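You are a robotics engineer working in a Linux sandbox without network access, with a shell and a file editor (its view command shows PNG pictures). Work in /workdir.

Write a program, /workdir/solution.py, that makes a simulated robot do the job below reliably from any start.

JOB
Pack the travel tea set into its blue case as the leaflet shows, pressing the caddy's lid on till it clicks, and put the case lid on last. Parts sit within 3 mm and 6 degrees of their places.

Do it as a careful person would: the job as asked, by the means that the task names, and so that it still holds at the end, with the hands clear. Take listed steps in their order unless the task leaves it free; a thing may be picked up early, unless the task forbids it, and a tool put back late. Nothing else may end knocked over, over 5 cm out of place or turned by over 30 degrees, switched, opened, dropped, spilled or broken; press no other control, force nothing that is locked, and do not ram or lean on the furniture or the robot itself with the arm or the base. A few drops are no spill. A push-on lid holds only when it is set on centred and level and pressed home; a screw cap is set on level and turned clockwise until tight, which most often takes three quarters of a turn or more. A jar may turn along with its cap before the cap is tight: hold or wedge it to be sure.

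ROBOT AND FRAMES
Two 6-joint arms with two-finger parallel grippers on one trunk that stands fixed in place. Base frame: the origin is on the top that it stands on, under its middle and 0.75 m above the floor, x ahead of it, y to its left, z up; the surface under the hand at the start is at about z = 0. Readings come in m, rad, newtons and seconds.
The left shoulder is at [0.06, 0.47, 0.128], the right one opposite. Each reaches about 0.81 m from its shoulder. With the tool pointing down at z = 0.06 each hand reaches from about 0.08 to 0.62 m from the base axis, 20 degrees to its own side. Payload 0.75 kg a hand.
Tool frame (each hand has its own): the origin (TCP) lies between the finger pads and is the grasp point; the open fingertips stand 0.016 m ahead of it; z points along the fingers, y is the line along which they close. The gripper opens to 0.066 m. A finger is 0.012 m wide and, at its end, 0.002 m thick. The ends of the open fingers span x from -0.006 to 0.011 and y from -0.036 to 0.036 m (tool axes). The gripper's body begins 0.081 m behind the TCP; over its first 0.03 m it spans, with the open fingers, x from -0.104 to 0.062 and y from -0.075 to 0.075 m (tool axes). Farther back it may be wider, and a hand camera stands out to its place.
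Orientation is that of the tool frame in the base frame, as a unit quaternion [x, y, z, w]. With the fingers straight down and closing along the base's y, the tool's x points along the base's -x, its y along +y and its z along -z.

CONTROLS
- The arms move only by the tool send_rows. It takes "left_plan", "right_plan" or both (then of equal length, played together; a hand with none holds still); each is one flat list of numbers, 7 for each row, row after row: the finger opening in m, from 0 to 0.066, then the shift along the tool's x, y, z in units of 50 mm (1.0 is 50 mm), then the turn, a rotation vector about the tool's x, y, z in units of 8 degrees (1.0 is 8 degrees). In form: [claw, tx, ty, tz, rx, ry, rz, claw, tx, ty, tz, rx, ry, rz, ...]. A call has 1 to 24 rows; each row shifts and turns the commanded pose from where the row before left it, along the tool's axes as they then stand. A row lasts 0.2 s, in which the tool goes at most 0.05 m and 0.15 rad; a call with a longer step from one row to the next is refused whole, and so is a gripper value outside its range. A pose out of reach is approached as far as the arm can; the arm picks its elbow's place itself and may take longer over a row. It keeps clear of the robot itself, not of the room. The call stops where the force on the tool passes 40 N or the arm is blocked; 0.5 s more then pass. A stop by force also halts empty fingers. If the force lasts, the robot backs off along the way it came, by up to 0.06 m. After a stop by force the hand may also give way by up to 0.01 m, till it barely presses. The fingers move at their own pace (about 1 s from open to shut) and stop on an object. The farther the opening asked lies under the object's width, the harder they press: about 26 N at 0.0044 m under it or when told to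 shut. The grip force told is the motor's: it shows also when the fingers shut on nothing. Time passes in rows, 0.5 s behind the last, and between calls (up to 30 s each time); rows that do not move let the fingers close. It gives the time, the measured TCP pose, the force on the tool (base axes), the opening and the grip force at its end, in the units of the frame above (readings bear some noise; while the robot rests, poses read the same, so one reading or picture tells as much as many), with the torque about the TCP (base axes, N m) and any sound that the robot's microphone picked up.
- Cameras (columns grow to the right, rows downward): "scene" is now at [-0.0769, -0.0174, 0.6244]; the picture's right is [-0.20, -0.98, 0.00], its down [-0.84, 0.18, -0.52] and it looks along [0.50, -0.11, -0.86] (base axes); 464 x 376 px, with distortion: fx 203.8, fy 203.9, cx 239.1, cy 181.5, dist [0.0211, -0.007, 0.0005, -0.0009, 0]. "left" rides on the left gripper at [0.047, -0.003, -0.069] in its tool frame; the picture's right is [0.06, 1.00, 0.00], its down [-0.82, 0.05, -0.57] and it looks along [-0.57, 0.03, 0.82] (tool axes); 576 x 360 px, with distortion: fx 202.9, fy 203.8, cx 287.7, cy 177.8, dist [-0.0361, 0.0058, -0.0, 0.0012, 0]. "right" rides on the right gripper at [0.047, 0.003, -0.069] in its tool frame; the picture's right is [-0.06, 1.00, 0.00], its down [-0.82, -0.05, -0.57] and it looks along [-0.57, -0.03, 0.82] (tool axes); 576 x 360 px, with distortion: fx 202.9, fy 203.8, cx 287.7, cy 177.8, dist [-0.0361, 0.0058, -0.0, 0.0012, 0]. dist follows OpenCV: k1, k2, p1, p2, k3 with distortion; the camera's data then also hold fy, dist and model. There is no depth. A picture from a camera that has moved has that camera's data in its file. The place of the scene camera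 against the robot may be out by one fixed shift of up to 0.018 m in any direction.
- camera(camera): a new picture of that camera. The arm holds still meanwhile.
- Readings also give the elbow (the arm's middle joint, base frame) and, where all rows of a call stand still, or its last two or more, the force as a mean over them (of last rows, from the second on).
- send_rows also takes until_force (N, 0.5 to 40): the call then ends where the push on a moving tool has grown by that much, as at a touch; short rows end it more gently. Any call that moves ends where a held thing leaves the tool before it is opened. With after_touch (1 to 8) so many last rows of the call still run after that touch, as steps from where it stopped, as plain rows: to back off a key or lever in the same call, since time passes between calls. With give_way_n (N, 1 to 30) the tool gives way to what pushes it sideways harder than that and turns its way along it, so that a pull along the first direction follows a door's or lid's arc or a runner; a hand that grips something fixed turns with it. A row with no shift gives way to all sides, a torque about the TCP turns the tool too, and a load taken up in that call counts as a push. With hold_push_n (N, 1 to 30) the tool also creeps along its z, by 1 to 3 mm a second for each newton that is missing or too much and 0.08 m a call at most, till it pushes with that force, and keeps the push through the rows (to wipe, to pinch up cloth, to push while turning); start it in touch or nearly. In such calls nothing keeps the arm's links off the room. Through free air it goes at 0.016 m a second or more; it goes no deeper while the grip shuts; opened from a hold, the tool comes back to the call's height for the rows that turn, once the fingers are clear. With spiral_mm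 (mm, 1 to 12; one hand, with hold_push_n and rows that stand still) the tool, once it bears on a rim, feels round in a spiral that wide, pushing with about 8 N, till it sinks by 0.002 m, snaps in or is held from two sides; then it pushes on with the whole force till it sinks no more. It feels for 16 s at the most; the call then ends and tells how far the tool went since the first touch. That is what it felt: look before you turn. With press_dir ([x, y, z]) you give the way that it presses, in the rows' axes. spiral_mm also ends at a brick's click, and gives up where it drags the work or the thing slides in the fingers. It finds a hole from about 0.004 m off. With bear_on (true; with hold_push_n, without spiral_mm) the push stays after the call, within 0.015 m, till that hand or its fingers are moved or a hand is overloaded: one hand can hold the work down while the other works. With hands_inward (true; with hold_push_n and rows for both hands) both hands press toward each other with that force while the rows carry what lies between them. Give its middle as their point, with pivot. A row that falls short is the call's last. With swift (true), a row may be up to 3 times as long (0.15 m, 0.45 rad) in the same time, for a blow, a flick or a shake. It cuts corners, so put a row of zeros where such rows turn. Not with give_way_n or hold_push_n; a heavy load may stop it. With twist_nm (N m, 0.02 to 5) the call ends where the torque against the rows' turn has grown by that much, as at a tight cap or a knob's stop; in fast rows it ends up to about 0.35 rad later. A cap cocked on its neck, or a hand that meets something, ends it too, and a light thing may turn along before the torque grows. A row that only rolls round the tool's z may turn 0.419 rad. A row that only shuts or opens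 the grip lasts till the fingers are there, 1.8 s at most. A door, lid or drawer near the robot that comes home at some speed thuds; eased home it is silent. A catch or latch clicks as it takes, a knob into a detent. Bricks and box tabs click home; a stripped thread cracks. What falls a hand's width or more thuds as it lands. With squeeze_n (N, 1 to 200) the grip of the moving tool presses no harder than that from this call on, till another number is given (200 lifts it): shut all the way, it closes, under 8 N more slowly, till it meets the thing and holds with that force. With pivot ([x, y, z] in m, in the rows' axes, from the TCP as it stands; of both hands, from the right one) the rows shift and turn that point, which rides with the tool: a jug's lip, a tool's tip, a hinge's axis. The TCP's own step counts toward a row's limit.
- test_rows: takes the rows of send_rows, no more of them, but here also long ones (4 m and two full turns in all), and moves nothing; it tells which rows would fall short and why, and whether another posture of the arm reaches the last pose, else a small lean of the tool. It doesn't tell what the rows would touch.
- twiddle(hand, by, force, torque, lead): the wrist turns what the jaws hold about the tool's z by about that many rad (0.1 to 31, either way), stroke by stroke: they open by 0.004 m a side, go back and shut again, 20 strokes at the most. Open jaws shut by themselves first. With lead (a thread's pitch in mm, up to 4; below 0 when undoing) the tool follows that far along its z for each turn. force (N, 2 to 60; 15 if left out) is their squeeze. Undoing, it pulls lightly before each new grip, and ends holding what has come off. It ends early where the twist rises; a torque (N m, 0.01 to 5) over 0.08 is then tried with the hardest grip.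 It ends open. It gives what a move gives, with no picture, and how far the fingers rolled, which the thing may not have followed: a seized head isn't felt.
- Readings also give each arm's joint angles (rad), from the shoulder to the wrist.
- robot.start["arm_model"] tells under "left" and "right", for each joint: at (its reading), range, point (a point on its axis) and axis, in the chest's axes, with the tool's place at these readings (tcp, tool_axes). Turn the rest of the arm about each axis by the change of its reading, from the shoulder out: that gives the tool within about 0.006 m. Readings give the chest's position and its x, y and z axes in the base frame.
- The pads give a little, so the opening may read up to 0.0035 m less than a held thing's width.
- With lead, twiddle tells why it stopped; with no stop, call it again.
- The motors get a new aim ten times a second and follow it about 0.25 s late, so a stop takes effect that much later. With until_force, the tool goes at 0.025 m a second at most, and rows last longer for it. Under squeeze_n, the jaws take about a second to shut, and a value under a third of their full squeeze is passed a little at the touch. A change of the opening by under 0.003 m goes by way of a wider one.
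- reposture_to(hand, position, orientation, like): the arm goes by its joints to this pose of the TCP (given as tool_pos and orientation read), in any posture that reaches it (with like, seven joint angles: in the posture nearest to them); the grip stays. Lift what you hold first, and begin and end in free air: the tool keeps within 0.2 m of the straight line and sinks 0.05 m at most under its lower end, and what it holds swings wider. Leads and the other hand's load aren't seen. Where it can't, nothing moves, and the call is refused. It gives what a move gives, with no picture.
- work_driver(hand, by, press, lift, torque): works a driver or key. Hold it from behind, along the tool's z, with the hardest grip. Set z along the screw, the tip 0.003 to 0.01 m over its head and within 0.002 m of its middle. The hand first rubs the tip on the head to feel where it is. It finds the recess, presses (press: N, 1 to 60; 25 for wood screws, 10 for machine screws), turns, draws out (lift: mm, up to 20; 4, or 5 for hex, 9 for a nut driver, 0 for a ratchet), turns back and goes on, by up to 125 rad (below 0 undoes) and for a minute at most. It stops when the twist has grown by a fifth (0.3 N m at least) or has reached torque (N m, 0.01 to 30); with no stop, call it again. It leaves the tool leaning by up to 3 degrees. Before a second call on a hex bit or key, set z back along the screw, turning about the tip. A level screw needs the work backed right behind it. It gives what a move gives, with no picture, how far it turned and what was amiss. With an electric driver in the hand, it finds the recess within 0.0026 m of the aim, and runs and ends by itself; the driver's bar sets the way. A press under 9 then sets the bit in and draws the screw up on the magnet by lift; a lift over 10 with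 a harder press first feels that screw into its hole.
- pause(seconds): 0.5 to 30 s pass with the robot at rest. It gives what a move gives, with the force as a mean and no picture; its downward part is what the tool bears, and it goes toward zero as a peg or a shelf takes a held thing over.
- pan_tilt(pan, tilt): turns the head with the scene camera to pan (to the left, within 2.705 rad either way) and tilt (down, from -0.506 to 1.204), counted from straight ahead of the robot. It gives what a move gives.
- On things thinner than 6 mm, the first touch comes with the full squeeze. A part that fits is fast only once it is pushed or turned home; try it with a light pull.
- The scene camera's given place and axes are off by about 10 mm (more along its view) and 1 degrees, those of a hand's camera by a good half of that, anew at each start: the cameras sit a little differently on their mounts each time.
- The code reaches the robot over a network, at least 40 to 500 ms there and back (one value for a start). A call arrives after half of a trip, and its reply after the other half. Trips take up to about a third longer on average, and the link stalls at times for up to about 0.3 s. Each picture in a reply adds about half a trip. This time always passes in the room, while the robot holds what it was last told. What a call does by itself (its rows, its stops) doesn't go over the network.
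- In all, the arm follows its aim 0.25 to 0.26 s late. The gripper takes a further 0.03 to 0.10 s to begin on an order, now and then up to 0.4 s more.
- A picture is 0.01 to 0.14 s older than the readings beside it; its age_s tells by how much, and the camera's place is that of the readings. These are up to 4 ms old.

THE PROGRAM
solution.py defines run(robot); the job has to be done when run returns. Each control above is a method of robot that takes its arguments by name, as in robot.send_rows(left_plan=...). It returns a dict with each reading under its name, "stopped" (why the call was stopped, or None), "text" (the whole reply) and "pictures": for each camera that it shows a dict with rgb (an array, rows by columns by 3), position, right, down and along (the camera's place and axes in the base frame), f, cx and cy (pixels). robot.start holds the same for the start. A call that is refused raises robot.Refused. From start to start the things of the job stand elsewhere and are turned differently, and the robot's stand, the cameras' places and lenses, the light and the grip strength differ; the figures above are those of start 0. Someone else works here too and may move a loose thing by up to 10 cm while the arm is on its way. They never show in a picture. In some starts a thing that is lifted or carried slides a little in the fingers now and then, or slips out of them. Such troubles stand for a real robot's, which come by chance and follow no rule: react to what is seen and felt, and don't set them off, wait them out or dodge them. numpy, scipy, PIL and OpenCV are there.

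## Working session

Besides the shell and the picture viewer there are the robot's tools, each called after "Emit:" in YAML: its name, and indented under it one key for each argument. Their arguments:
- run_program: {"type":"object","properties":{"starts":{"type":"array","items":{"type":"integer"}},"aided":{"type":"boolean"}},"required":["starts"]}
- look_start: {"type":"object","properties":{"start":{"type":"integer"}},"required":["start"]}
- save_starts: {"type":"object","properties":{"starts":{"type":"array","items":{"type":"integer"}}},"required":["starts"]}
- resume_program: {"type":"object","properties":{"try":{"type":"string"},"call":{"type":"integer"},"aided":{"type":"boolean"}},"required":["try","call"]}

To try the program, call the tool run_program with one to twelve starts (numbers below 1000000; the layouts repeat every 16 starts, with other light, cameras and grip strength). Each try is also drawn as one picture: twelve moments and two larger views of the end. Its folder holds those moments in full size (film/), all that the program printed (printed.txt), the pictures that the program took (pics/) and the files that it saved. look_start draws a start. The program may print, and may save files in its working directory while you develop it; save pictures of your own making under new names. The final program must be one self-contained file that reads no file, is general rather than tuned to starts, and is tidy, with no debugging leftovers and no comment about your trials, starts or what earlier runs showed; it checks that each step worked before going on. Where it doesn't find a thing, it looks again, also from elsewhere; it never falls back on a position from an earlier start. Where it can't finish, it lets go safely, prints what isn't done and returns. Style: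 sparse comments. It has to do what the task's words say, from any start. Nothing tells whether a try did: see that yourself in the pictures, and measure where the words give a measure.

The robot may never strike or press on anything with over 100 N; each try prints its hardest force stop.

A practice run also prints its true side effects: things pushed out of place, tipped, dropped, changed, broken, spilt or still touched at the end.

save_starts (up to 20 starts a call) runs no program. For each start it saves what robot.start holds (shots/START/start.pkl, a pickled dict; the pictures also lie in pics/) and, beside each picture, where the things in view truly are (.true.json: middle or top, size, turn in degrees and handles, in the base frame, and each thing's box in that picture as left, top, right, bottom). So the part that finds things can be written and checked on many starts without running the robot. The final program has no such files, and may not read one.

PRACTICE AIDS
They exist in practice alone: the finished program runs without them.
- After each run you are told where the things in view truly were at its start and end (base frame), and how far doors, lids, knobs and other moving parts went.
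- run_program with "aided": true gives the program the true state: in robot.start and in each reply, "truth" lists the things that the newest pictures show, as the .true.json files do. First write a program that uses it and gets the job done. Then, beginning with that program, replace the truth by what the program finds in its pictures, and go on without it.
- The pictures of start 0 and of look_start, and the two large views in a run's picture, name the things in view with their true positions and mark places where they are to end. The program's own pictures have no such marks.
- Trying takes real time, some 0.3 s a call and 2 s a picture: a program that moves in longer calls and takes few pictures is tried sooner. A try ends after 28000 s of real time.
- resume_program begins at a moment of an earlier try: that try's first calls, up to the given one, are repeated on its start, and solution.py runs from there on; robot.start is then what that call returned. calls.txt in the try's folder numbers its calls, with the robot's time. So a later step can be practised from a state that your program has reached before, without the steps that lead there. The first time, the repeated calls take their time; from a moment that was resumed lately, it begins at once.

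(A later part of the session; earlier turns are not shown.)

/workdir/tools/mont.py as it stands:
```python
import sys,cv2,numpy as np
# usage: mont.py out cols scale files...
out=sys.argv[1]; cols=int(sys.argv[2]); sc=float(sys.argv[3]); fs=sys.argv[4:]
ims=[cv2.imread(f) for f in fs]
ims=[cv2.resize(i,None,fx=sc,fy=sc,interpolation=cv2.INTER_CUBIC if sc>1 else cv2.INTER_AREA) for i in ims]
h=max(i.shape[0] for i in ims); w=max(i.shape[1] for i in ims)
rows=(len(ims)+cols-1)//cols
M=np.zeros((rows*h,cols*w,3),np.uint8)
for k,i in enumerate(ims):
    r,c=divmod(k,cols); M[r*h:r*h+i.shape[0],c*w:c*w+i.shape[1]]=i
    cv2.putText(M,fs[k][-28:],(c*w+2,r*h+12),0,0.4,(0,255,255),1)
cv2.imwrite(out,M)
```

View /workdir/v/b.png

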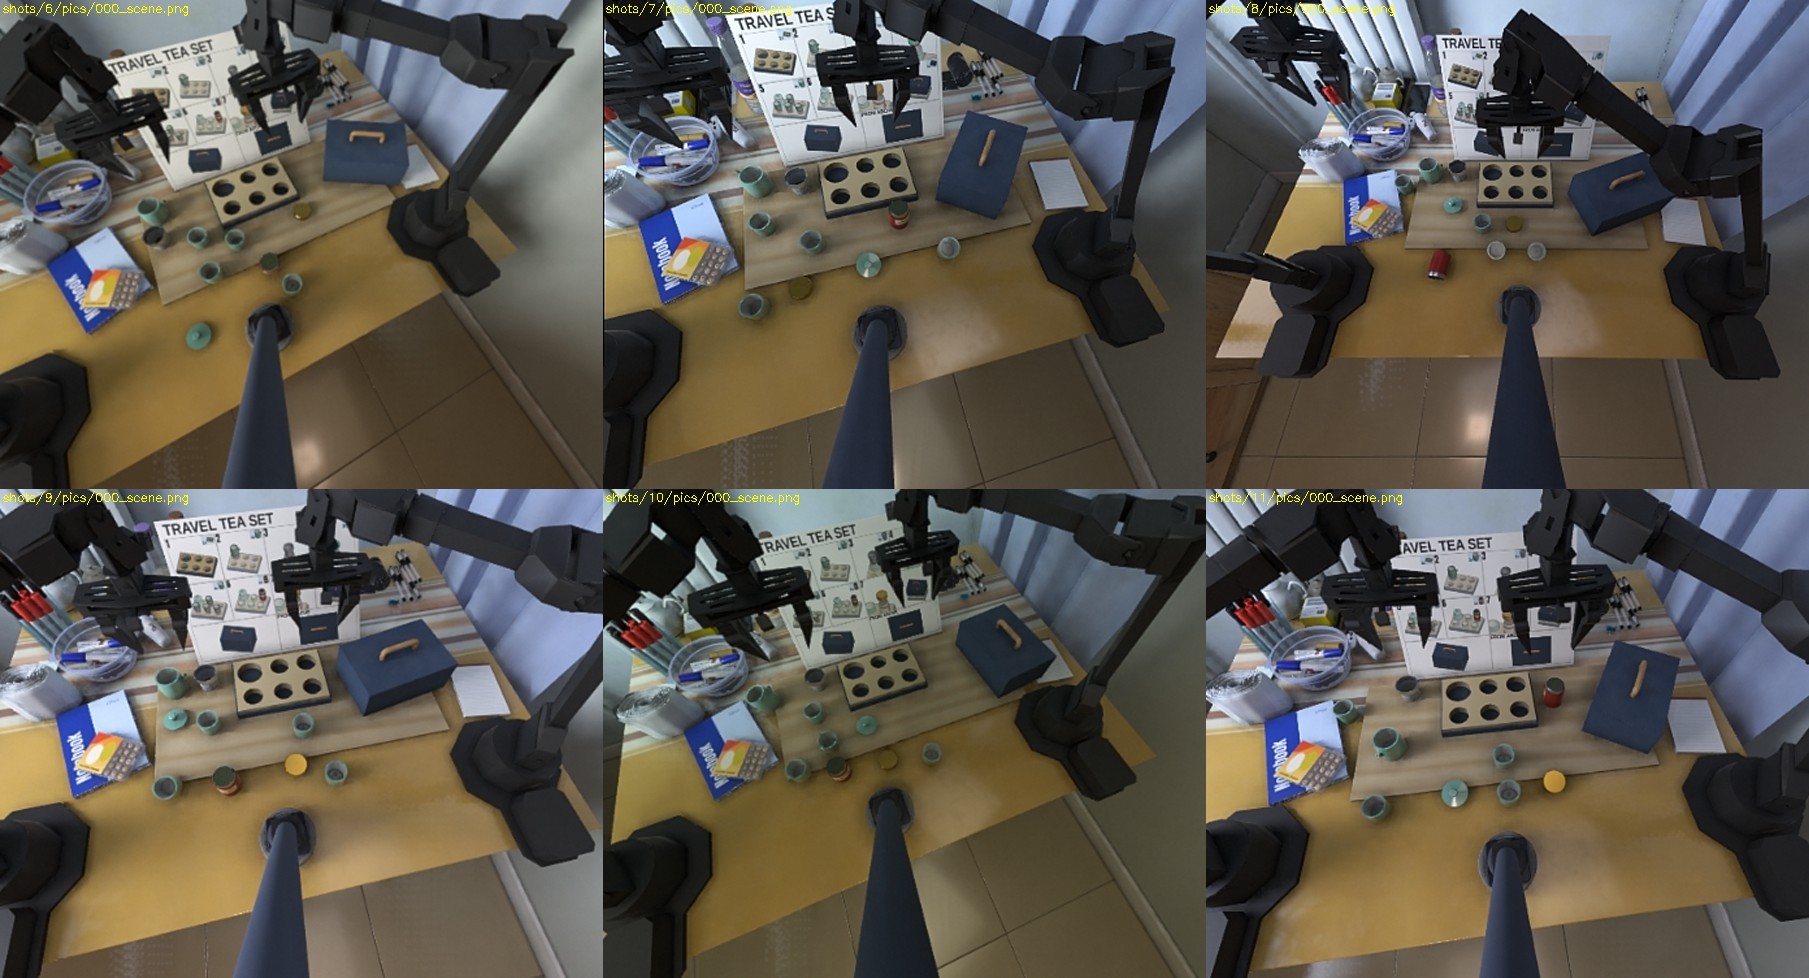

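```bash
cd /workdir; cat > solution.py <<'E'
import numpy as np, pickle
from scipy.spatial.transform import Rotation as Rot
DOWN=np.array([[-1.,0,0],[0,1,0],[0,0,-1]])
def rz(a): return Rot.from_euler('z',a,degrees=True).as_matrix()
def ry(a): return Rot.from_euler('y',a,degrees=True).as_matrix()
class Arm:
    def __init__(s,robot,h):
        s.r=robot;s.h=h;s.upd(robot.start);s.cp=s.p.copy();s.cR=s.R.copy();s.g=0.066
    def upd(s,d):
        s.p=np.array(d[s.h+'_tool_pos']);s.R=Rot.from_quat(d[s.h+'_orientation']).as_matrix();s.d=d
    def go(s,p,R,**k):
        p=np.array(p,float)
        rv=Rot.from_matrix(R@s.cR.T).as_rotvec()
        n=int(max(np.linalg.norm(p-s.cp)/0.04,np.linalg.norm(rv)/0.13))+1
        rows=[];p0=s.cp.copy();R0=s.cR.copy()
        for i in range(1,n+1):
            pi=p0+(p-p0)*i/n;Ri=Rot.from_rotvec(rv*i/n).as_matrix()@R0
            rows+=[s.g,*(s.cR.T@(pi-s.cp)/0.05),*(Rot.from_matrix(s.cR.T@Ri).as_rotvec()/np.radians(8))]
            s.cp,s.cR=pi,Ri
        d=s.r.send_rows(**{s.h+'_plan':[float(x) for x in rows]},**k)
        s.upd(d)
        print(s.h,'cmd',s.cp.round(4),'err mm',((s.p-s.cp)*1000).round(1),np.degrees(Rot.from_matrix(s.R@s.cR.T).as_rotvec()).round(2),d[s.h+'_force'],d['stopped'],d['t'],list(d['pictures']))
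        return d
def run(robot):
    L=Arm(robot,'left');R=Arm(robot,'right')
    d=L.go([0.25,0.33,0.25],DOWN);print(d['text']);print(d.keys())
    for y in (0.05,-0.06,-0.17):
        R.go([0.43,y,0.25],ry(-50)@DOWN)
        d=robot.camera(camera='right')
    print(d['text'],d.keys())
    for y in (-0.17,-0.06,0.05):
        R.go([0.43,y,0.17],ry(-55)@DOWN)
        robot.camera(camera='right')
    R.go([0.3,-0.1,0.25],DOWN)
    R.go([0.22,-0.33,0.28],DOWN)
    robot.pan_tilt(pan=0,tilt=0.9)
    robot.camera(camera='scene')
    print(robot.test_rows(right_plan=[0.066,-10,0,0,0,0,0])['text'])
    print([x for x in dir(robot) if not x.startswith('_')])
E
```

```text
(no output)
```

Emit:
run_program:
  starts: [0]
  aided: true

```text
start 0: the program ran to its end; ended at 16 s after 18 calls; force stops 0; side effects: none; picture: runs/002_start0/film.png
truly, at the start (base frame, m): green tea cup middle [0.225, 0.119, 0.029], turned -165.0 degrees; green tea cup middle [0.095, 0.165, 0.02], turned 20.0 degrees; green tea cup middle [0.162, 0.027, 0.029], turned 161.0 degrees; green tea cup middle [0.378, 0.29, 0.02], turned 39.0 degrees; green travel teapot middle [0.385, 0.198, 0.037], turned -90.0 degrees; steel tea strainer middle [0.385, 0.125, 0.033], turned -90.0 degrees; green teapot lid middle [0.3, 0.205, 0.023], turned -90.0 degrees; red tea caddy middle [0.413, -0.193, 0.04], turned 172.0 degrees; blue case lid middle [0.255, -0.351, 0.069], turned 149.0 degrees; gold caddy lid middle [0.212, -0.078, 0.017], turned -132.0 degrees; tea set case middle [0.35, -0.04, 0.023], turned -90.0 degrees; tea set work board middle [0.3, -0.07, 0.005], turned -90.0 degrees; wooden bead middle [0.243, 0.28, 0.021], turned 10.0 degrees; wooden bead middle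 [0.251, 0.293, 0.021], turned 135.0 degrees; wooden bead middle [0.229, 0.287, 0.021], turned -14.0 degrees; tea set leaflet middle [0.552, -0.06, 0.133], turned -90.0 degrees
truly, at the end (base frame, m): green tea cup middle [0.225, 0.119, 0.029], turned -165.0 degrees; green tea cup middle [0.095, 0.165, 0.02], turned 20.0 degrees; green tea cup middle [0.162, 0.027, 0.029], turned 161.0 degrees; green tea cup middle [0.378, 0.29, 0.02], turned 39.0 degrees; green travel teapot middle [0.385, 0.198, 0.037], turned -90.0 degrees; steel tea strainer middle [0.385, 0.125, 0.033], turned -90.0 degrees; green teapot lid middle [0.3, 0.205, 0.023], turned -90.0 degrees; red tea caddy middle [0.413, -0.193, 0.04], turned 172.0 degrees; blue case lid middle [0.255, -0.351, 0.069], turned 149.0 degrees; gold caddy lid middle [0.212, -0.078, 0.017], turned -132.0 degrees; case lid middle [0.234, 0.331, 0.029], turned to -0.0 degrees (shut 0.0, open 170.0); wooden bead middle [0.242, 0.314, 0.021], turned -125.0 degrees; wooden bead middle [0.228, 0.321, 0.021], turned -150.0 degrees; wooden bead middle [0.257, 0.307, 0.021], turned -100.0 degrees; wooden bead middle [0.238, 0.3, 0.021], turned 109.0 degrees; wooden bead middle [0.223, 0.307, 0.021], turned 85.0 degrees
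truly, parts that move: case lid turns from 0 (shut) to 170 (open) degrees: -0 at the start, -0 to -0 on the way, -0 at the end
left cmd [0.25 0.33 0.25] err mm [ 1.3 -2.2  0.6] [-0.11 -0.23  0.34] [3.3, -3.9, 2.9] None 1.6 []
t: 1.6
left_tool_pos: [0.2513, 0.3278, 0.2506]
left_orientation: [-0.003, 1.0, -0.001, 0.002]
left_force: [3.3, -3.9, 2.9]
left_wrist_torque: [-0.01, -0.11, 0.11]
left_grip_width: 0.0659
left_grip_force: 0.1
left_joint angles: [0.639, -0.4, 0.0, 1.894, 0.0, 1.644, 0.644]
left_elbow: [0.0101, 0.5068, 0.4251]
right_tool_pos: [0.3371, -0.099, 0.2233]
right_orientation: [-0.004, 1.0, -0.008, -0.007]
right_force: [3.6, 4.3, 2.3]
right_wrist_torque: [-0.09, 0.0, -0.02]
right_grip_width: 0.0659
right_grip_force: 0.0
right_joint angles: [0.927, 0.393, 0.0, 1.042, 0.003, 1.728, 0.918]
right_elbow: [0.1609, -0.3336, 0.382]
left joints allow a turn about the tool's z of: [3.665, -2.269]
chest position: [-0.0001, 0.0001, 0.1281]
chest axes: [[1.0, 0.0, 0.0], [0.0, 1.0, 0.0], [0.0, 0.0, 1.0]]
head pan, tilt: [-0.206, 1.03]
dict_keys(['stopped', 'text', 't', 'left_tool_pos', 'left_orientation', 'left_force', 'left_wrist_torque', 'left_grip_width', 'left_grip_force', 'left_joint angles', 'left_elbow', 'right_tool_pos', 'right_orientation', 'right_force', 'right_wrist_torque', 'right_grip_width', 'right_grip_force', 'right_joint angles', 'right_elbow', "left joints allow a turn about the tool's z of", 'chest position', 'chest axes', 'head pan, tilt', 'truth', 'pictures'])
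right cmd [0.43 0.05 0.25] err mm [-16.3 -25.8  -5.8] [-0.26  9.14  0.01] [-4.5, -9.4, -3.0] None 3.4 []
right cmd [ 0.43 -0.06  0.25] err mm [-16.6 -24.1 -10. ] [-0.71  9.29  0.17] [4.9, 10.1, 3.0] None 4.9 []
right cmd [ 0.43 -0.17  0.25] err mm [-15.6 -24.1  -4.3] [-0.01  9.04 -0.26] [3.8, 6.6, 2.8] None 6.3 []
taken dict_keys(['stopped', 'text', 'taken', 'truth', 'pictures'])
right cmd [ 0.43 -0.17  0.17] err mm [-28.4 -28.    3. ] [ 0.67  8.59 -0.3 ] [1.2, 1.2, 4.0] None 7.7 []
right cmd [ 0.43 -0.06  0.17] err mm [-29.7 -29.4  -2.1] [ 0.    8.84 -0.26] [-3.9, -8.3, -2.1] None 9.0 []
right cmd [0.43 0.05 0.17] err mm [-30.2 -29.7  -4. ] [-0.31  8.69 -0.16] [-4.9, -12.9, -1.2] None 10.4 []
right cmd [ 0.3  -0.1   0.25] err mm [-12.8 -24.7  12.5] [-0.23  8.38 -0.23] [6.5, 8.8, 4.4] None 12.8 []
right cmd [ 0.22 -0.33  0.28] err mm [ -8.4 -28.1  30.2] [0.57 8.26 0.11] [3.4, 3.6, 4.4] None 14.8 []
right hand would fall short: row 1 (row 1: joint 5 at its end (1 is at the shoulder); short by 0.185 m and 0.0 rad; no clear posture reaches the last pose from here)
['Refused', 'start']
```

```bash
cd /workdir/runs/002_start0; ls . pics film; cat calls.txt | cut -c1-400; cd /workdir; python3 tools/mont.py v/a.png 2 1.6 runs/002_start0/pics/*right.png
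```

```text
.:
calls.txt
film
film.png
pics
printed.txt
solution.py

film:
00_0s.png
01_0s.png
02_5s.png
03_5s.png
04_10s.png
05_10s.png
06_16s.png
07_16s.png
08_16s.png
09_16s.png
10_16s.png
11_16s.png

pics:
000_left.json
000_left.png
000_right.json
000_right.png
000_scene.json
000_scene.png
003_right.json
003_right.png
005_right.json
005_right.png
008_right.json
008_right.png
010_right.json
010_right.png
012_right.json
012_right.png
015_right.json
015_right.png
020_scene.json
020_scene.png
1 1.6 s send_rows
2 3.4 s send_rows
3 3.5 s camera
4 4.9 s send_rows
5 5.0 s camera
6 6.3 s send_rows
7 6.4 s camera
8 7.7 s send_rows
9 7.8 s camera
10 9.0 s send_rows
11 9.1 s camera
12 10.4 s send_rows
13 10.5 s camera
14 12.8 s send_rows
15 14.8 s send_rows
16 16.0 s pan_tilt
17 16.1 s camera
18 16.3 s test_rows
```

View /workdir/v/a.png

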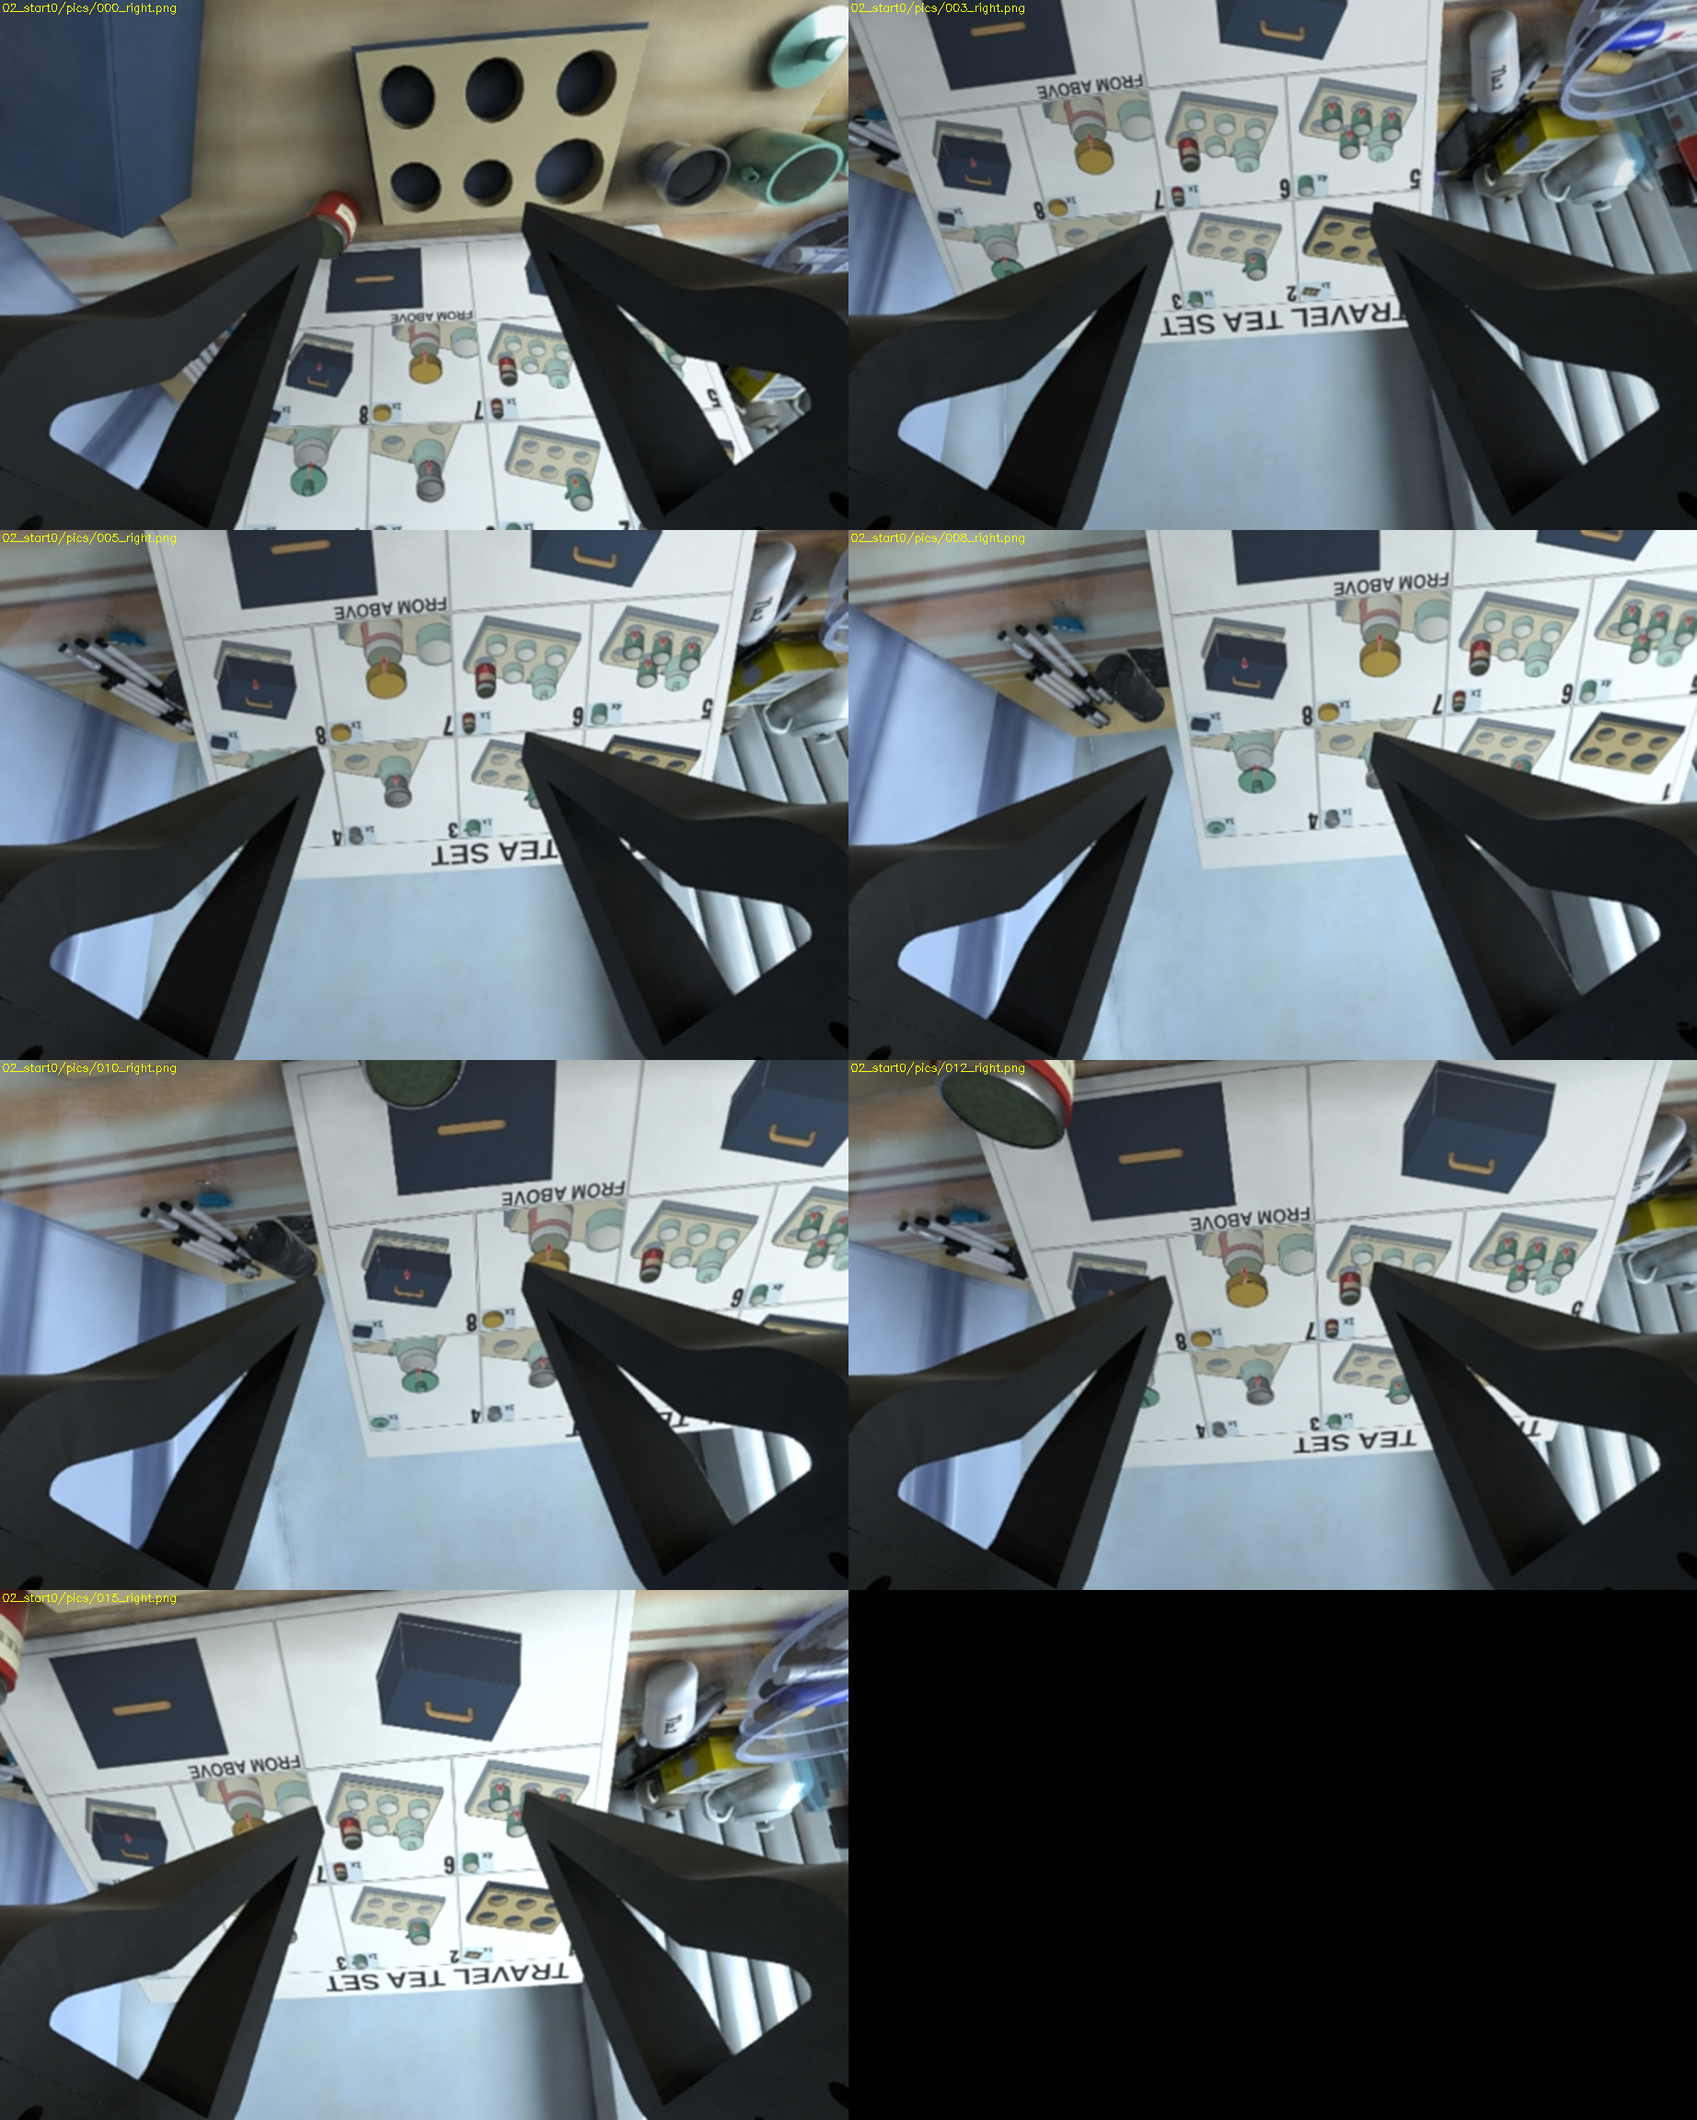

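```bash
cd /workdir; cat > tools/cam.py <<'E'
import numpy as np,cv2,json
class Cam:
    def __init__(s,d,rgb=None):
        s.p=np.array(d['position'],float);s.R=np.array([d['right'],d['down'],d['along']],float).T
        u,_,vt=np.linalg.svd(s.R);s.R=u@vt
        s.K=np.array([[d['f'],0,d['cx']],[0,d.get('fy',d['f']),d['cy']],[0,0,1.]]);s.D=np.array(d.get('dist',[0]*5),float);s.rgb=rgb
    def ray(s,uv):
        n=cv2.undistortPoints(np.array(uv,float).reshape(-1,1,2),s.K,s.D).reshape(-1,2)
        v=np.c_[n,np.ones(len(n))]@s.R.T
        return v/np.linalg.norm(v,axis=1)[:,None]
    def proj(s,P):
        c=(np.array(P,float).reshape(-1,3)-s.p)@s.R
        return cv2.projectPoints(c,np.zeros(3),np.zeros(3),s.K,s.D)[0].reshape(-1,2)
    def onz(s,uv,z):
        r=s.ray(uv);return s.p+r*((z-s.p[2])/r[:,2])[:,None]
def load(f):
    f=f.replace('.png','').replace('.json','')
    return Cam(json.load(open(f+'.json')),cv2.imread(f+'.png')[:,:,::-1].copy())
def tri(cs,uvs):
    A=np.zeros((3,3));b=np.zeros(3)
    for c,uv in zip(cs,uvs):
        r=c.ray(uv)[0];M=np.eye(3)-np.outer(r,r);A+=M;b+=M@c.p
    return np.linalg.solve(A,b)
E
python3 - <<'E'
import sys;sys.path.insert(0,'tools')
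from cam import *
c={k:load(f'runs/002_start0/pics/{k}_right') for k in ['000','003','005','008','010','012','015']}
s=1844/1726/1.6
def P(x,y,r,cc): return (x*s-cc*576.25,y*s-r*360)
print('top right',tri([c['008'],c['010'],c['015']],[P(1224,883,1,1),P(374,1482,2,0),P(153,2036,3,0)]))
print('handle from above',tri([c['000'],c['003'],c['010'],c['015']],[P(381,284,0,0),P(1015,29,0,1),P(480,1146,2,0),P(145,1738,3,0)]))
print('gold',tri([c['000'],c['003'],c['005'],c['008']],[P(433,376,0,0),P(1112,160,0,1),P(392,692,1,0),P(1403,670,1,1)]))
print('pot step2',tri([c['000'],c['003'],c['015']],[P(590,500,0,0),P(1276,270,0,1),P(427,1965,3,0)]))
print('step5',tri([c['005'],c['003'],c['012']],[P(676,659,1,0),P(1384,122,0,1),P(1563,1278,2,1)]))
E
```

```text
top right [ 0.60956195 -0.26584758  0.26660815]
handle from above [ 0.47940296 -0.16393487  0.04805942]
gold [ 0.52513081 -0.11360041  0.12408857]
pot step2 [0.56513284 0.00666155 0.20655411]
step5 [0.51787302 0.08843565 0.114432  ]
```

```bash
cd /workdir; python3 - <<'E'
s=open('solution.py').read()
s=s[:s.index('def run')]+'''
def run(robot):
    L=Arm(robot,'left');R=Arm(robot,'right')
    d=L.go([0.25,0.36,0.25],DOWN)
    n=np.array([-0.866,0,0.5]);u=np.array([0.5,0,0.866])
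    R.go([0.40,-0.06,0.25],ry(-25)@DOWN)
    for y,z in [(-0.1,0.21),(0.0,0.21),(0.085,0.21),(0.085,0.12),(-0.015,0.12),(-0.11,0.12)]:
        d=R.go(np.array([0.452+0.577*z,y,z])+n*0.045+u*0.02,ry(-25)@DOWN)
        print(d['text'].split('\\n')[0],d['right_joint angles'],[l for l in d['text'].split('\\n') if ':' not in l or 'short' in l])
        d=robot.camera(camera='right')
    R.go([0.3,-0.1,0.25],DOWN)
    R.go([0.22,-0.33,0.28],DOWN)
    robot.pan_tilt(pan=0,tilt=0.9)
    robot.camera(camera='scene')
'''
open('solution.py','w').write(s)
E
```

```text
(no output)
```

Emit:
run_program:
  starts: [0]

```text
start 0: the program ran to its end; ended at 16 s after 18 calls; force stops 0; side effects: none; picture: runs/003_start0/film.png
truly, at the start (base frame, m): green tea cup middle [0.225, 0.119, 0.029], turned -165.0 degrees; green tea cup middle [0.095, 0.165, 0.02], turned 20.0 degrees; green tea cup middle [0.162, 0.027, 0.029], turned 161.0 degrees; green tea cup middle [0.378, 0.29, 0.02], turned 39.0 degrees; green travel teapot middle [0.385, 0.198, 0.037], turned -90.0 degrees; steel tea strainer middle [0.385, 0.125, 0.033], turned -90.0 degrees; green teapot lid middle [0.3, 0.205, 0.023], turned -90.0 degrees; red tea caddy middle [0.413, -0.193, 0.04], turned 172.0 degrees; blue case lid middle [0.255, -0.351, 0.069], turned 149.0 degrees; gold caddy lid middle [0.212, -0.078, 0.017], turned -132.0 degrees; tea set case middle [0.35, -0.04, 0.023], turned -90.0 degrees; tea set work board middle [0.3, -0.07, 0.005], turned -90.0 degrees; wooden bead middle [0.243, 0.28, 0.021], turned 10.0 degrees; wooden bead middle [0.251, 0.293, 0.021], turned 135.0 degrees; wooden bead middle [0.229, 0.287, 0.021], turned -14.0 degrees; tea set leaflet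 middle [0.552, -0.06, 0.133], turned -90.0 degrees
truly, at the end (base frame, m): green tea cup middle [0.225, 0.119, 0.029], turned -165.0 degrees; green tea cup middle [0.095, 0.165, 0.02], turned 20.0 degrees; green tea cup middle [0.162, 0.027, 0.029], turned 161.0 degrees; green tea cup middle [0.378, 0.29, 0.02], turned 39.0 degrees; green travel teapot middle [0.385, 0.198, 0.037], turned -90.0 degrees; steel tea strainer middle [0.385, 0.125, 0.033], turned -90.0 degrees; green teapot lid middle [0.3, 0.205, 0.023], turned -90.0 degrees; red tea caddy middle [0.413, -0.193, 0.04], turned 172.0 degrees; blue case lid middle [0.255, -0.351, 0.069], turned 149.0 degrees; gold caddy lid middle [0.212, -0.078, 0.017], turned -132.0 degrees; case lid middle [0.234, 0.331, 0.029], turned to -0.0 degrees (shut 0.0, open 170.0); wooden bead middle [0.228, 0.321, 0.021], turned -150.0 degrees; wooden bead middle [0.214, 0.328, 0.021], turned -175.0 degrees; wooden bead middle [0.242, 0.314, 0.021], turned -125.0 degrees; bead case middle [0.234, 0.331, 0.021], turned -117.0 degrees; wooden bead middle [0.2, 0.335, 0.021], turned 160.0 degrees
truly, parts that move: case lid turns from 0 (shut) to 170 (open) degrees: -0 at the start, -0 to -0 on the way, -0 at the end; binder clip lever turns from 0 (shut) to 38 (open) degrees: -0 at the start, -0 to -0 on the way, -0 at the end
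left cmd [0.25 0.36 0.25] err mm [-0.3 -2.6  1.6] [-0.57 -0.34  0.46] [3.4, -3.3, 3.0] None 1.8 []
right cmd [ 0.4  -0.06  0.25] err mm [-2.5 -2.5 -0.3] [-0.3   0.51  0.29] [-7.5, -12.4, -5.7] None 3.2 []
right cmd [ 0.5442 -0.1     0.2498] err mm [-38.1   8.5   0.4] [ 0.14  0.29 -0.09] [-6.2, -4.4, -2.6] None 4.7 []
t: 4.7 [0.806, 0.82, 0.0, 0.255, -0.309, 1.749, 0.705] ['right hand out of reach, approached as far as the arm can: row 4 (row 4: the arm is stretched; short by 0.039 m and 0.0 rad)']
right cmd [0.5442 0.     0.2498] err mm [-38.  -91.3  -0. ] [ 0.14  0.29 -0.09] [-3.4, -3.6, -1.4] None 5.7 []
t: 5.7 [0.806, 0.824, 0.0, 0.248, -0.309, 1.751, 0.705] ['right hand out of reach, approached as far as the arm can: row 1 (row 1: the arm is stretched; short by 0.032 m and 0.0 rad)']
right cmd [0.5442 0.085  0.2498] err mm [ -38.  -176.1   -1. ] [ 0.16  0.4  -0.2 ] [-3.6, -4.2, -0.3] None 6.6 []
t: 6.6 [0.806, 0.829, 0.0, 0.244, -0.309, 1.754, 0.705] ['right hand out of reach, approached as far as the arm can: row 1 (row 1: the arm is stretched; short by 0.029 m and 0.0 rad)']
right cmd [0.4923 0.085  0.1598] err mm [ -36.3 -172.2   -8.6] [-0.52  0.87  0.24] [9.6, 10.8, 0.8] None 8.2 []
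t: 8.2 [0.885, 0.508, 0.0, 1.155, -0.347, 1.227, 0.955] []
right cmd [ 0.4923 -0.015   0.1598] err mm [ -37.4 -171.8   -7.1] [-0.04  0.63 -0.36] [7.7, 6.8, 0.9] None 9.6 []
t: 9.6 [0.737, 0.243, 0.0, 1.564, -0.33, 1.037, 0.867] []
right cmd [ 0.4923 -0.11    0.1598] err mm [ -35.  -172.3   -5.5] [ 0.41  0.63 -0.26] [7.8, 4.6, 0.5] None 10.9 []
t: 10.9 [0.536, 0.066, 0.0, 1.799, -0.264, 0.92, 0.663] []
right cmd [ 0.3  -0.1   0.25] err mm [ -37.4 -177.4   -5.9] [-0.23  0.34  0.46] [-0.1, -0.9, -4.3] None 12.8 []
right cmd [ 0.22 -0.33  0.28] err mm [ -37.4 -175.9   -5.7] [ 1.38 -0.23 -0.11] [3.4, 0.7, 0.6] None 15.0 []
```

```bash
cd /workdir; cat > tools/base0.py <<'E'
import numpy as np, pickle
from scipy.spatial.transform import Rotation as Rot
np.set_printoptions(suppress=True,linewidth=200)
DOWN=np.array([[-1.,0,0],[0,1,0],[0,0,-1]])
def rz(a): return Rot.from_euler('z',a,degrees=True).as_matrix()
def ry(a): return Rot.from_euler('y',a,degrees=True).as_matrix()
def rx(a): return Rot.from_euler('x',a,degrees=True).as_matrix()
LOG=[]
class Arm:
    def __init__(s,robot,h):
        s.r=robot;s.h=h;s.upd(robot.start);s.g=0.066;s.sh=np.array([0.06,0.47 if h=='left' else -0.47,0.128])
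    def upd(s,d):
        s.p=np.array(d[s.h+'_tool_pos']);s.R=Rot.from_quat(d[s.h+'_orientation']).as_matrix();s.d=d
    def send(s,rows,**k):
        d=s.r.send_rows(**{s.h+'_plan':[float(x) for x in rows]},**k);s.upd(d)
        x=[l for l in d['text'].split('\n') if 'short' in l or 'sound' in l or 'stop' in l]
        if x: print(x)
        return d
    def go(s,p,R,it=1,v=0.04,**k):
        p=np.array(p,float)
        if np.linalg.norm(p-0.2*R[:,2]-s.sh)>0.6: print('unreachable',p,np.linalg.norm(p-0.2*R[:,2]-s.sh));return
        for _ in range(it):
            rv=Rot.from_matrix(R@s.R.T).as_rotvec()
            n=int(max(np.linalg.norm(p-s.p)/v,np.linalg.norm(rv)/0.13))+1
            rows=[];p0=cp=s.p;R0=cR=s.R
            for i in range(1,n+1):
                pi=p0+(p-p0)*i/n;Ri=Rot.from_rotvec(rv*i/n).as_matrix()@R0
                rows+=[s.g,*(cR.T@(pi-cp)/0.05),*(Rot.from_matrix(cR.T@Ri).as_rotvec()/np.radians(8))]
                cp,cR=pi,Ri
            d=s.send(rows[:24*7],**k)
            if s.verbose: print(s.h,p.round(3),'err',((s.p-p)*1000).round(1),np.degrees(Rot.from_matrix(s.R@R.T).as_rotvec()).round(2),d[s.h+'_force'],d['stopped'])
        return d
    verbose=True
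    def pic(s,tag=None):
        d=s.r.camera(camera=s.h)
        LOG.append(dict(h=s.h,tag=tag,pic=d['pictures'][s.h],truth=d.get('truth'),p=s.p,R=s.R,q=s.d[s.h+'_joint angles'],w=s.d[s.h+'_grip_width']))
        return d
def save(): pickle.dump(LOG,open('log.pkl','wb'))
E
cat tools/base0.py > solution.py; cat >> solution.py <<'E'
def run(robot):
    L=Arm(robot,'left');R=Arm(robot,'right')
    R.go([0.25,-0.25,0.25],DOWN)
    n=np.array([-0.866,0,0.5]);u=np.array([0.5,0,0.866])
    Rl=rx(-25)@ry(-35)@DOWN
    L.go([0.42,0.12,0.25],Rl)
    for y,z in [(0.085,0.205),(0.015,0.205),(0.085,0.12),(0.0,0.12)]:
        L.go(np.array([0.452+0.577*z,y,z])+n*0.04+u*0.025,Rl,2);L.pic()
    L.go([0.42,0.12,0.25],Rl)
    L.go([0.25,0.36,0.25],DOWN)
    Rr=rx(20)@ry(-35)@DOWN
    R.go([0.42,-0.15,0.25],Rr)
    for y,z in [(-0.1,0.205),(-0.2,0.205),(-0.11,0.12)]:
        R.go(np.array([0.452+0.577*z,y,z])+n*0.04+u*0.025,Rr,2);R.pic()
    R.go([0.42,-0.15,0.2],Rr)
    R.go([0.35,-0.06,0.12],DOWN,5)
    for ax in range(3):
        for sg in (1,-1):
            p0=R.p.copy();o=[]
            for i in range(8):
                r=[0.066,0,0,0,0,0,0];r[1+ax]=sg*0.02
                R.send(r);o.append((R.R.T@(R.p-p0)*1000).round(1).tolist())
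            print(ax,sg,o,R.d['right_force'])
    R.go([0.22,-0.33,0.28],DOWN)
    robot.pan_tilt(pan=0,tilt=0.9)
    robot.camera(camera='scene')
E
```

```text
(no output)
```

Emit:
run_program:
  starts: [0]

```text
start 0: the program ran to its end; ended at 74 s after 83 calls; force stops 0; side effects: none; picture: runs/004_start0/film.png
truly, at the start (base frame, m): green tea cup middle [0.225, 0.119, 0.029], turned -165.0 degrees; green tea cup middle [0.095, 0.165, 0.02], turned 20.0 degrees; green tea cup middle [0.162, 0.027, 0.029], turned 161.0 degrees; green tea cup middle [0.378, 0.29, 0.02], turned 39.0 degrees; green travel teapot middle [0.385, 0.198, 0.037], turned -90.0 degrees; steel tea strainer middle [0.385, 0.125, 0.033], turned -90.0 degrees; green teapot lid middle [0.3, 0.205, 0.023], turned -90.0 degrees; red tea caddy middle [0.413, -0.193, 0.04], turned 172.0 degrees; blue case lid middle [0.255, -0.351, 0.069], turned 149.0 degrees; gold caddy lid middle [0.212, -0.078, 0.017], turned -132.0 degrees; tea set case middle [0.35, -0.04, 0.023], turned -90.0 degrees; tea set work board middle [0.3, -0.07, 0.005], turned -90.0 degrees; wooden bead middle [0.243, 0.28, 0.021], turned 10.0 degrees; wooden bead middle [0.251, 0.293, 0.021], turned 135.0 degrees; wooden bead middle [0.229, 0.287, 0.021], turned -14.0 degrees; tea set leaflet middle [0.552, -0.06, 0.133], turned -90.0 degrees
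truly, at the end (base frame, m): green tea cup middle [0.225, 0.119, 0.029], turned -165.0 degrees; green tea cup middle [0.095, 0.165, 0.02], turned 20.0 degrees; green tea cup middle [0.162, 0.027, 0.029], turned 161.0 degrees; green tea cup middle [0.378, 0.29, 0.02], turned 39.0 degrees; green travel teapot middle [0.385, 0.198, 0.037], turned -90.0 degrees; steel tea strainer middle [0.385, 0.125, 0.033], turned -90.0 degrees; green teapot lid middle [0.3, 0.205, 0.023], turned -90.0 degrees; red tea caddy middle [0.413, -0.193, 0.04], turned 172.0 degrees; blue case lid middle [0.255, -0.351, 0.069], turned 149.0 degrees; gold caddy lid middle [0.212, -0.078, 0.017], turned -132.0 degrees; case lid middle [0.234, 0.331, 0.029], turned to -0.0 degrees (shut 0.0, open 170.0); bead case middle [0.234, 0.331, 0.021], turned -117.0 degrees; upper notebook cover middle [0.287, 0.363, 0.014], turned to -0.0 degrees (shut 0.0, open 178.0); notebook middle [0.287, 0.363, 0.01], turned -72.0 degrees; lower notebook cover middle [0.285, 0.361, 0.007], turned to -0.0 degrees (shut 0.0, open 178.0); notebook middle [0.285, 0.361, 0.003], turned -73.0 degrees
truly, parts that move: controller trigger turns from 0 (shut) to 16 (open) degrees: -0 at the start, -0 to -0 on the way, -0 at the end; case lid turns from 0 (shut) to 170 (open) degrees: -0 at the start, -0 to -0 on the way, -0 at the end; upper notebook cover turns from 0 (shut) to 178 (open) degrees: -0 at the start, -0 to -0 on the way, -0 at the end; lower notebook cover turns from 0 (shut) to 178 (open) degrees: -0 at the start, -0 to -0 on the way, -0 at the end
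.3 -0.1] [0.4  0.09 0.46] [-8.9, 10.5, -2.9] None
left [0.42 0.12 0.25] err [-1.2 -8.3 -3.8] [-0.24 -0.09 -0.19] [5.5, -7.3, 1.7] None
left [0.25 0.36 0.25] err [1.8 2.4 3.1] [-0.92 -0.57  0.11] [3.2, -2.7, 3.5] None
right [ 0.42 -0.15  0.25] err [-6.6 -3.5 -1.8] [-0.63  0.86  0.35] [-4.8, -5.2, -3.9] None
right [ 0.548 -0.1    0.247] err [3.5 0.7 0.9] [ 0.58 -0.05 -0.53] [-9.7, -8.9, -4.7] None
right [ 0.548 -0.1    0.247] err [4.  1.1 1.5] [ 0.4  -0.08 -0.35] [1.3, 2.4, 2.9] None
right [ 0.548 -0.2    0.247] err [ 2.8 -0.9 -6.7] [-0.3   0.16 -0.04] [9.9, 5.7, 3.1] None
right [ 0.548 -0.2    0.247] err [-1.8 -1.3 -5.5] [-0.22  0.85  0.23] [2.2, 1.5, -2.9] None
right [ 0.499 -0.11   0.162] err [ 0.3 -0.4 19.3] [ 0.79 -1.58  0.48] [0.6, 0.9, 3.7] None
right [ 0.499 -0.11   0.162] err [ 1.3 -1.3  0.2] [-0.4  -0.55 -0.2 ] [1.6, 0.8, 3.6] None
right [ 0.42 -0.15  0.2 ] err [ 4.5  3.7 -8.3] [-0.52  0.78 -0.  ] [5.8, 5.6, 1.0] None
right [ 0.35 -0.06  0.12] err [-4.3 -5.3  1.9] [ 0.11 -0.46 -0.46] [-7.0, -8.1, -2.3] None
right [ 0.35 -0.06  0.12] err [-1.5  0.9  0.5] [-0.34  0.23  0.23] [-7.0, -9.9, -2.5] None
right [ 0.35 -0.06  0.12] err [-0.7  3.2  0.2] [0.34 0.11 0.23] [-2.5, -2.9, 0.0] None
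right [ 0.35 -0.06  0.12] err [1.1 2.2 0.2] [ 0.11 -0.23  0.23] [0.6, 2.4, 1.6] None
right [ 0.35 -0.06  0.12] err [ 0.6  0.6 -2.1] [-0.23  0.    0.23] [6.1, 7.4, 2.3] None
0 1 [[0.2, -0.3, 0.4], [0.4, -0.8, 1.3], [0.4, -0.7, 1.8], [1.0, -1.5, 3.7], [1.7, -2.5, 4.5], [2.1, -2.7, 5.0], [2.6, -2.6, 6.1], [4.0, -2.6, 5.2]] [8.8, 11.8, 0.6]
0 -1 [[0.1, 0.0, 0.2], [0.2, 0.0, 0.1], [0.3, -0.2, 0.0], [0.4, -0.3, -0.2], [0.2, -0.5, -1.0], [0.1, -0.4, -1.3], [-0.9, 0.3, -3.5], [-1.4, -0.1, -3.4]] [-5.7, -6.8, -2.4]
1 1 [[-1.5, 1.1, -2.8], [-1.6, 1.5, -3.7], [-1.9, 2.0, -3.7], [-2.7, 3.1, -4.6], [-3.3, 3.8, -4.2], [-3.5, 4.1, -4.3], [-3.8, 4.3, -4.5], [-4.3, 5.1, -4.7]] [-6.7, -10.9, -2.9]
1 -1 [[0.0, 0.1, -0.1], [0.0, 0.2, -0.1], [-0.4, 0.8, -0.0], [-0.5, 0.9, 0.1], [0.0, 0.4, 1.3], [0.2, -0.3, 2.6], [1.0, -1.6, 5.8], [1.8, -2.5, 8.0]] [7.6, 12.0, 0.9]
2 1 [[-0.1, -0.1, -0.2], [-0.2, 0.0, 0.8], [-0.2, -0.2, 1.7], [-0.5, 0.1, 1.7], [-0.5, -0.1, 2.0], [-0.3, -0.5, 3.4], [-0.6, -0.2, 3.4], [-0.8, 0.0, 3.6]] [5.9, 8.4, 1.4]
2 -1 [[0.2, -0.4, 0.0], [0.4, -0.8, -0.1], [0.5, -1.0, -0.1], [0.9, -1.9, -0.2], [1.2, -2.3, -0.4], [1.1, -2.2, -0.7], [1.0, -2.3, -2.0], [1.1, -2.4, -2.2]] [-0.1, -0.6, -3.2]
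right [ 0.22 -0.33  0.28] err [ 2.5 -2.   4.9] [ 1.6  -0.8  -0.11] [2.2, 4.0, 3.1] None
```

```bash
cd /workdir; head -c 1500 runs/004_start0/printed.txt; ls runs/004_start0/pics/*.png; python3 - <<'E'
import sys,glob;sys.path.insert(0,'tools')
from cam import *
fs=[f for f in sorted(glob.glob('runs/004_start0/pics/*.png')) if '000_' not in f and 'scene' not in f]
T=[(0.015,0.205),(0.015,0.205),(0.085,0.12),(0.0,0.12),(-0.1,0.205),(-0.2,0.205),(-0.11,0.12)]
ims=[]
for f,(y,z) in zip(fs,T):
    c=load(f);o=np.array([0.452+0.577*z,y,z]);g=(np.arange(560)-280)/4000
    X,Y=np.meshgrid(g,g)
    P=o+X.reshape(-1,1)*np.array([0,-1,0])+Y.reshape(-1,1)*-np.array([0.5,0,0.866])
    uv=c.proj(P).reshape(560,560,2).astype(np.float32)
    ims.append(cv2.remap(c.rgb[:,:,::-1],uv[...,0],uv[...,1],cv2.INTER_CUBIC))
ims=ims[1:]
cv2.imwrite('v/a.png',np.vstack([np.hstack(ims[:3]),np.hstack(ims[3:])]))
E
```

```text
right [ 0.25 -0.25  0.25] err [-0.2  1.8 -0.3] [ 0.34 -0.11  0.11] [3.7, 5.7, 2.6] None
left [0.42 0.12 0.25] err [-0.7 -1.8 -5.1] [ 0.39  0.82 -0.07] [6.7, -7.6, 2.5] None
left [0.548 0.085 0.247] err [-1.7  2.1  4.7] [-0.25 -0.16  0.19] [-10.0, 7.6, -4.9] None
left [0.548 0.085 0.247] err [ 0.7 -0.1  0.2] [-0.13  0.1   0.17] [-9.9, 7.6, -3.8] None
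left [0.548 0.015 0.247] err [-0.2 -1.3  0.4] [ 0.28 -0.21 -0.73] [-10.4, 11.8, -5.7] None
left [0.548 0.015 0.247] err [ 1.2 -1.9 -5.5] [0.11 0.09 0.13] [8.6, -9.1, 4.4] None
left [0.499 0.085 0.162] err [-0.3 -2.1 -3.6] [0.25 0.38 0.1 ] [8.9, -8.1, -0.9] None
left [0.499 0.085 0.162] err [-0.6  0.7  0.3] [-0.23 -0.02  0.16] [6.9, -9.4, 0.2] None
left [0.499 0.    0.162] err [-0.5  6.6  8.8] [-0.4  -0.57 -0.01] [-7.6, 10.1, -1.2] None
left [0.499 0.    0.162] err [ 3.8  2.3 -0.1] [0.4  0.09 0.46] [-8.9, 10.5, -2.9] None
left [0.42 0.12 0.25] err [-1.2 -8.3 -3.8] [-0.24 -0.09 -0.19] [5.5, -7.3, 1.7] None
left [0.25 0.36 0.25] err [1.8 2.4 3.1] [-0.92 -0.57  0.11] [3.2, -2.7, 3.5] None
right [ 0.42 -0.15  0.25] err [-6.6 -3.5 -1.8] [-0.63  0.86  0.35] [-4.8, -5.2, -3.9] None
right [ 0.548 -0.1    0.247] err [3.5 0.7 0.9] [ 0.58 -0.05 -0.53] [-9.7, -8.9, -4.7] None
right [ 0.548 -0.1    0.247] err [4.  1.1 1.5] [ 0.4  -0.08 -0.35] [1.3, 2.4, 2.9] None
right [ 0.548 -0.2    0.247] err [ 2.8 -0.9 -6.7] [-0.3   0.16 -0.04] [9.9, 5.7, 3.1] None
right [ 0.548 -0.2    0.247] err [-1.8 -1.3 -5.5] [-0.22  0.85  0.23] [2.2, 1.5, -2.9] None
rruns/004_start0/pics/000_left.png
runs/004_start0/pics/000_right.png
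runs/004_start0/pics/000_scene.png
runs/004_start0/pics/006_left.png
runs/004_start0/pics/009_left.png
runs/004_start0/pics/012_left.png
runs/004_start0/pics/016_left.png
runs/004_start0/pics/023_right.png
runs/004_start0/pics/026_right.png
runs/004_start0/pics/030_right.png
runs/004_start0/pics/095_scene.png
```

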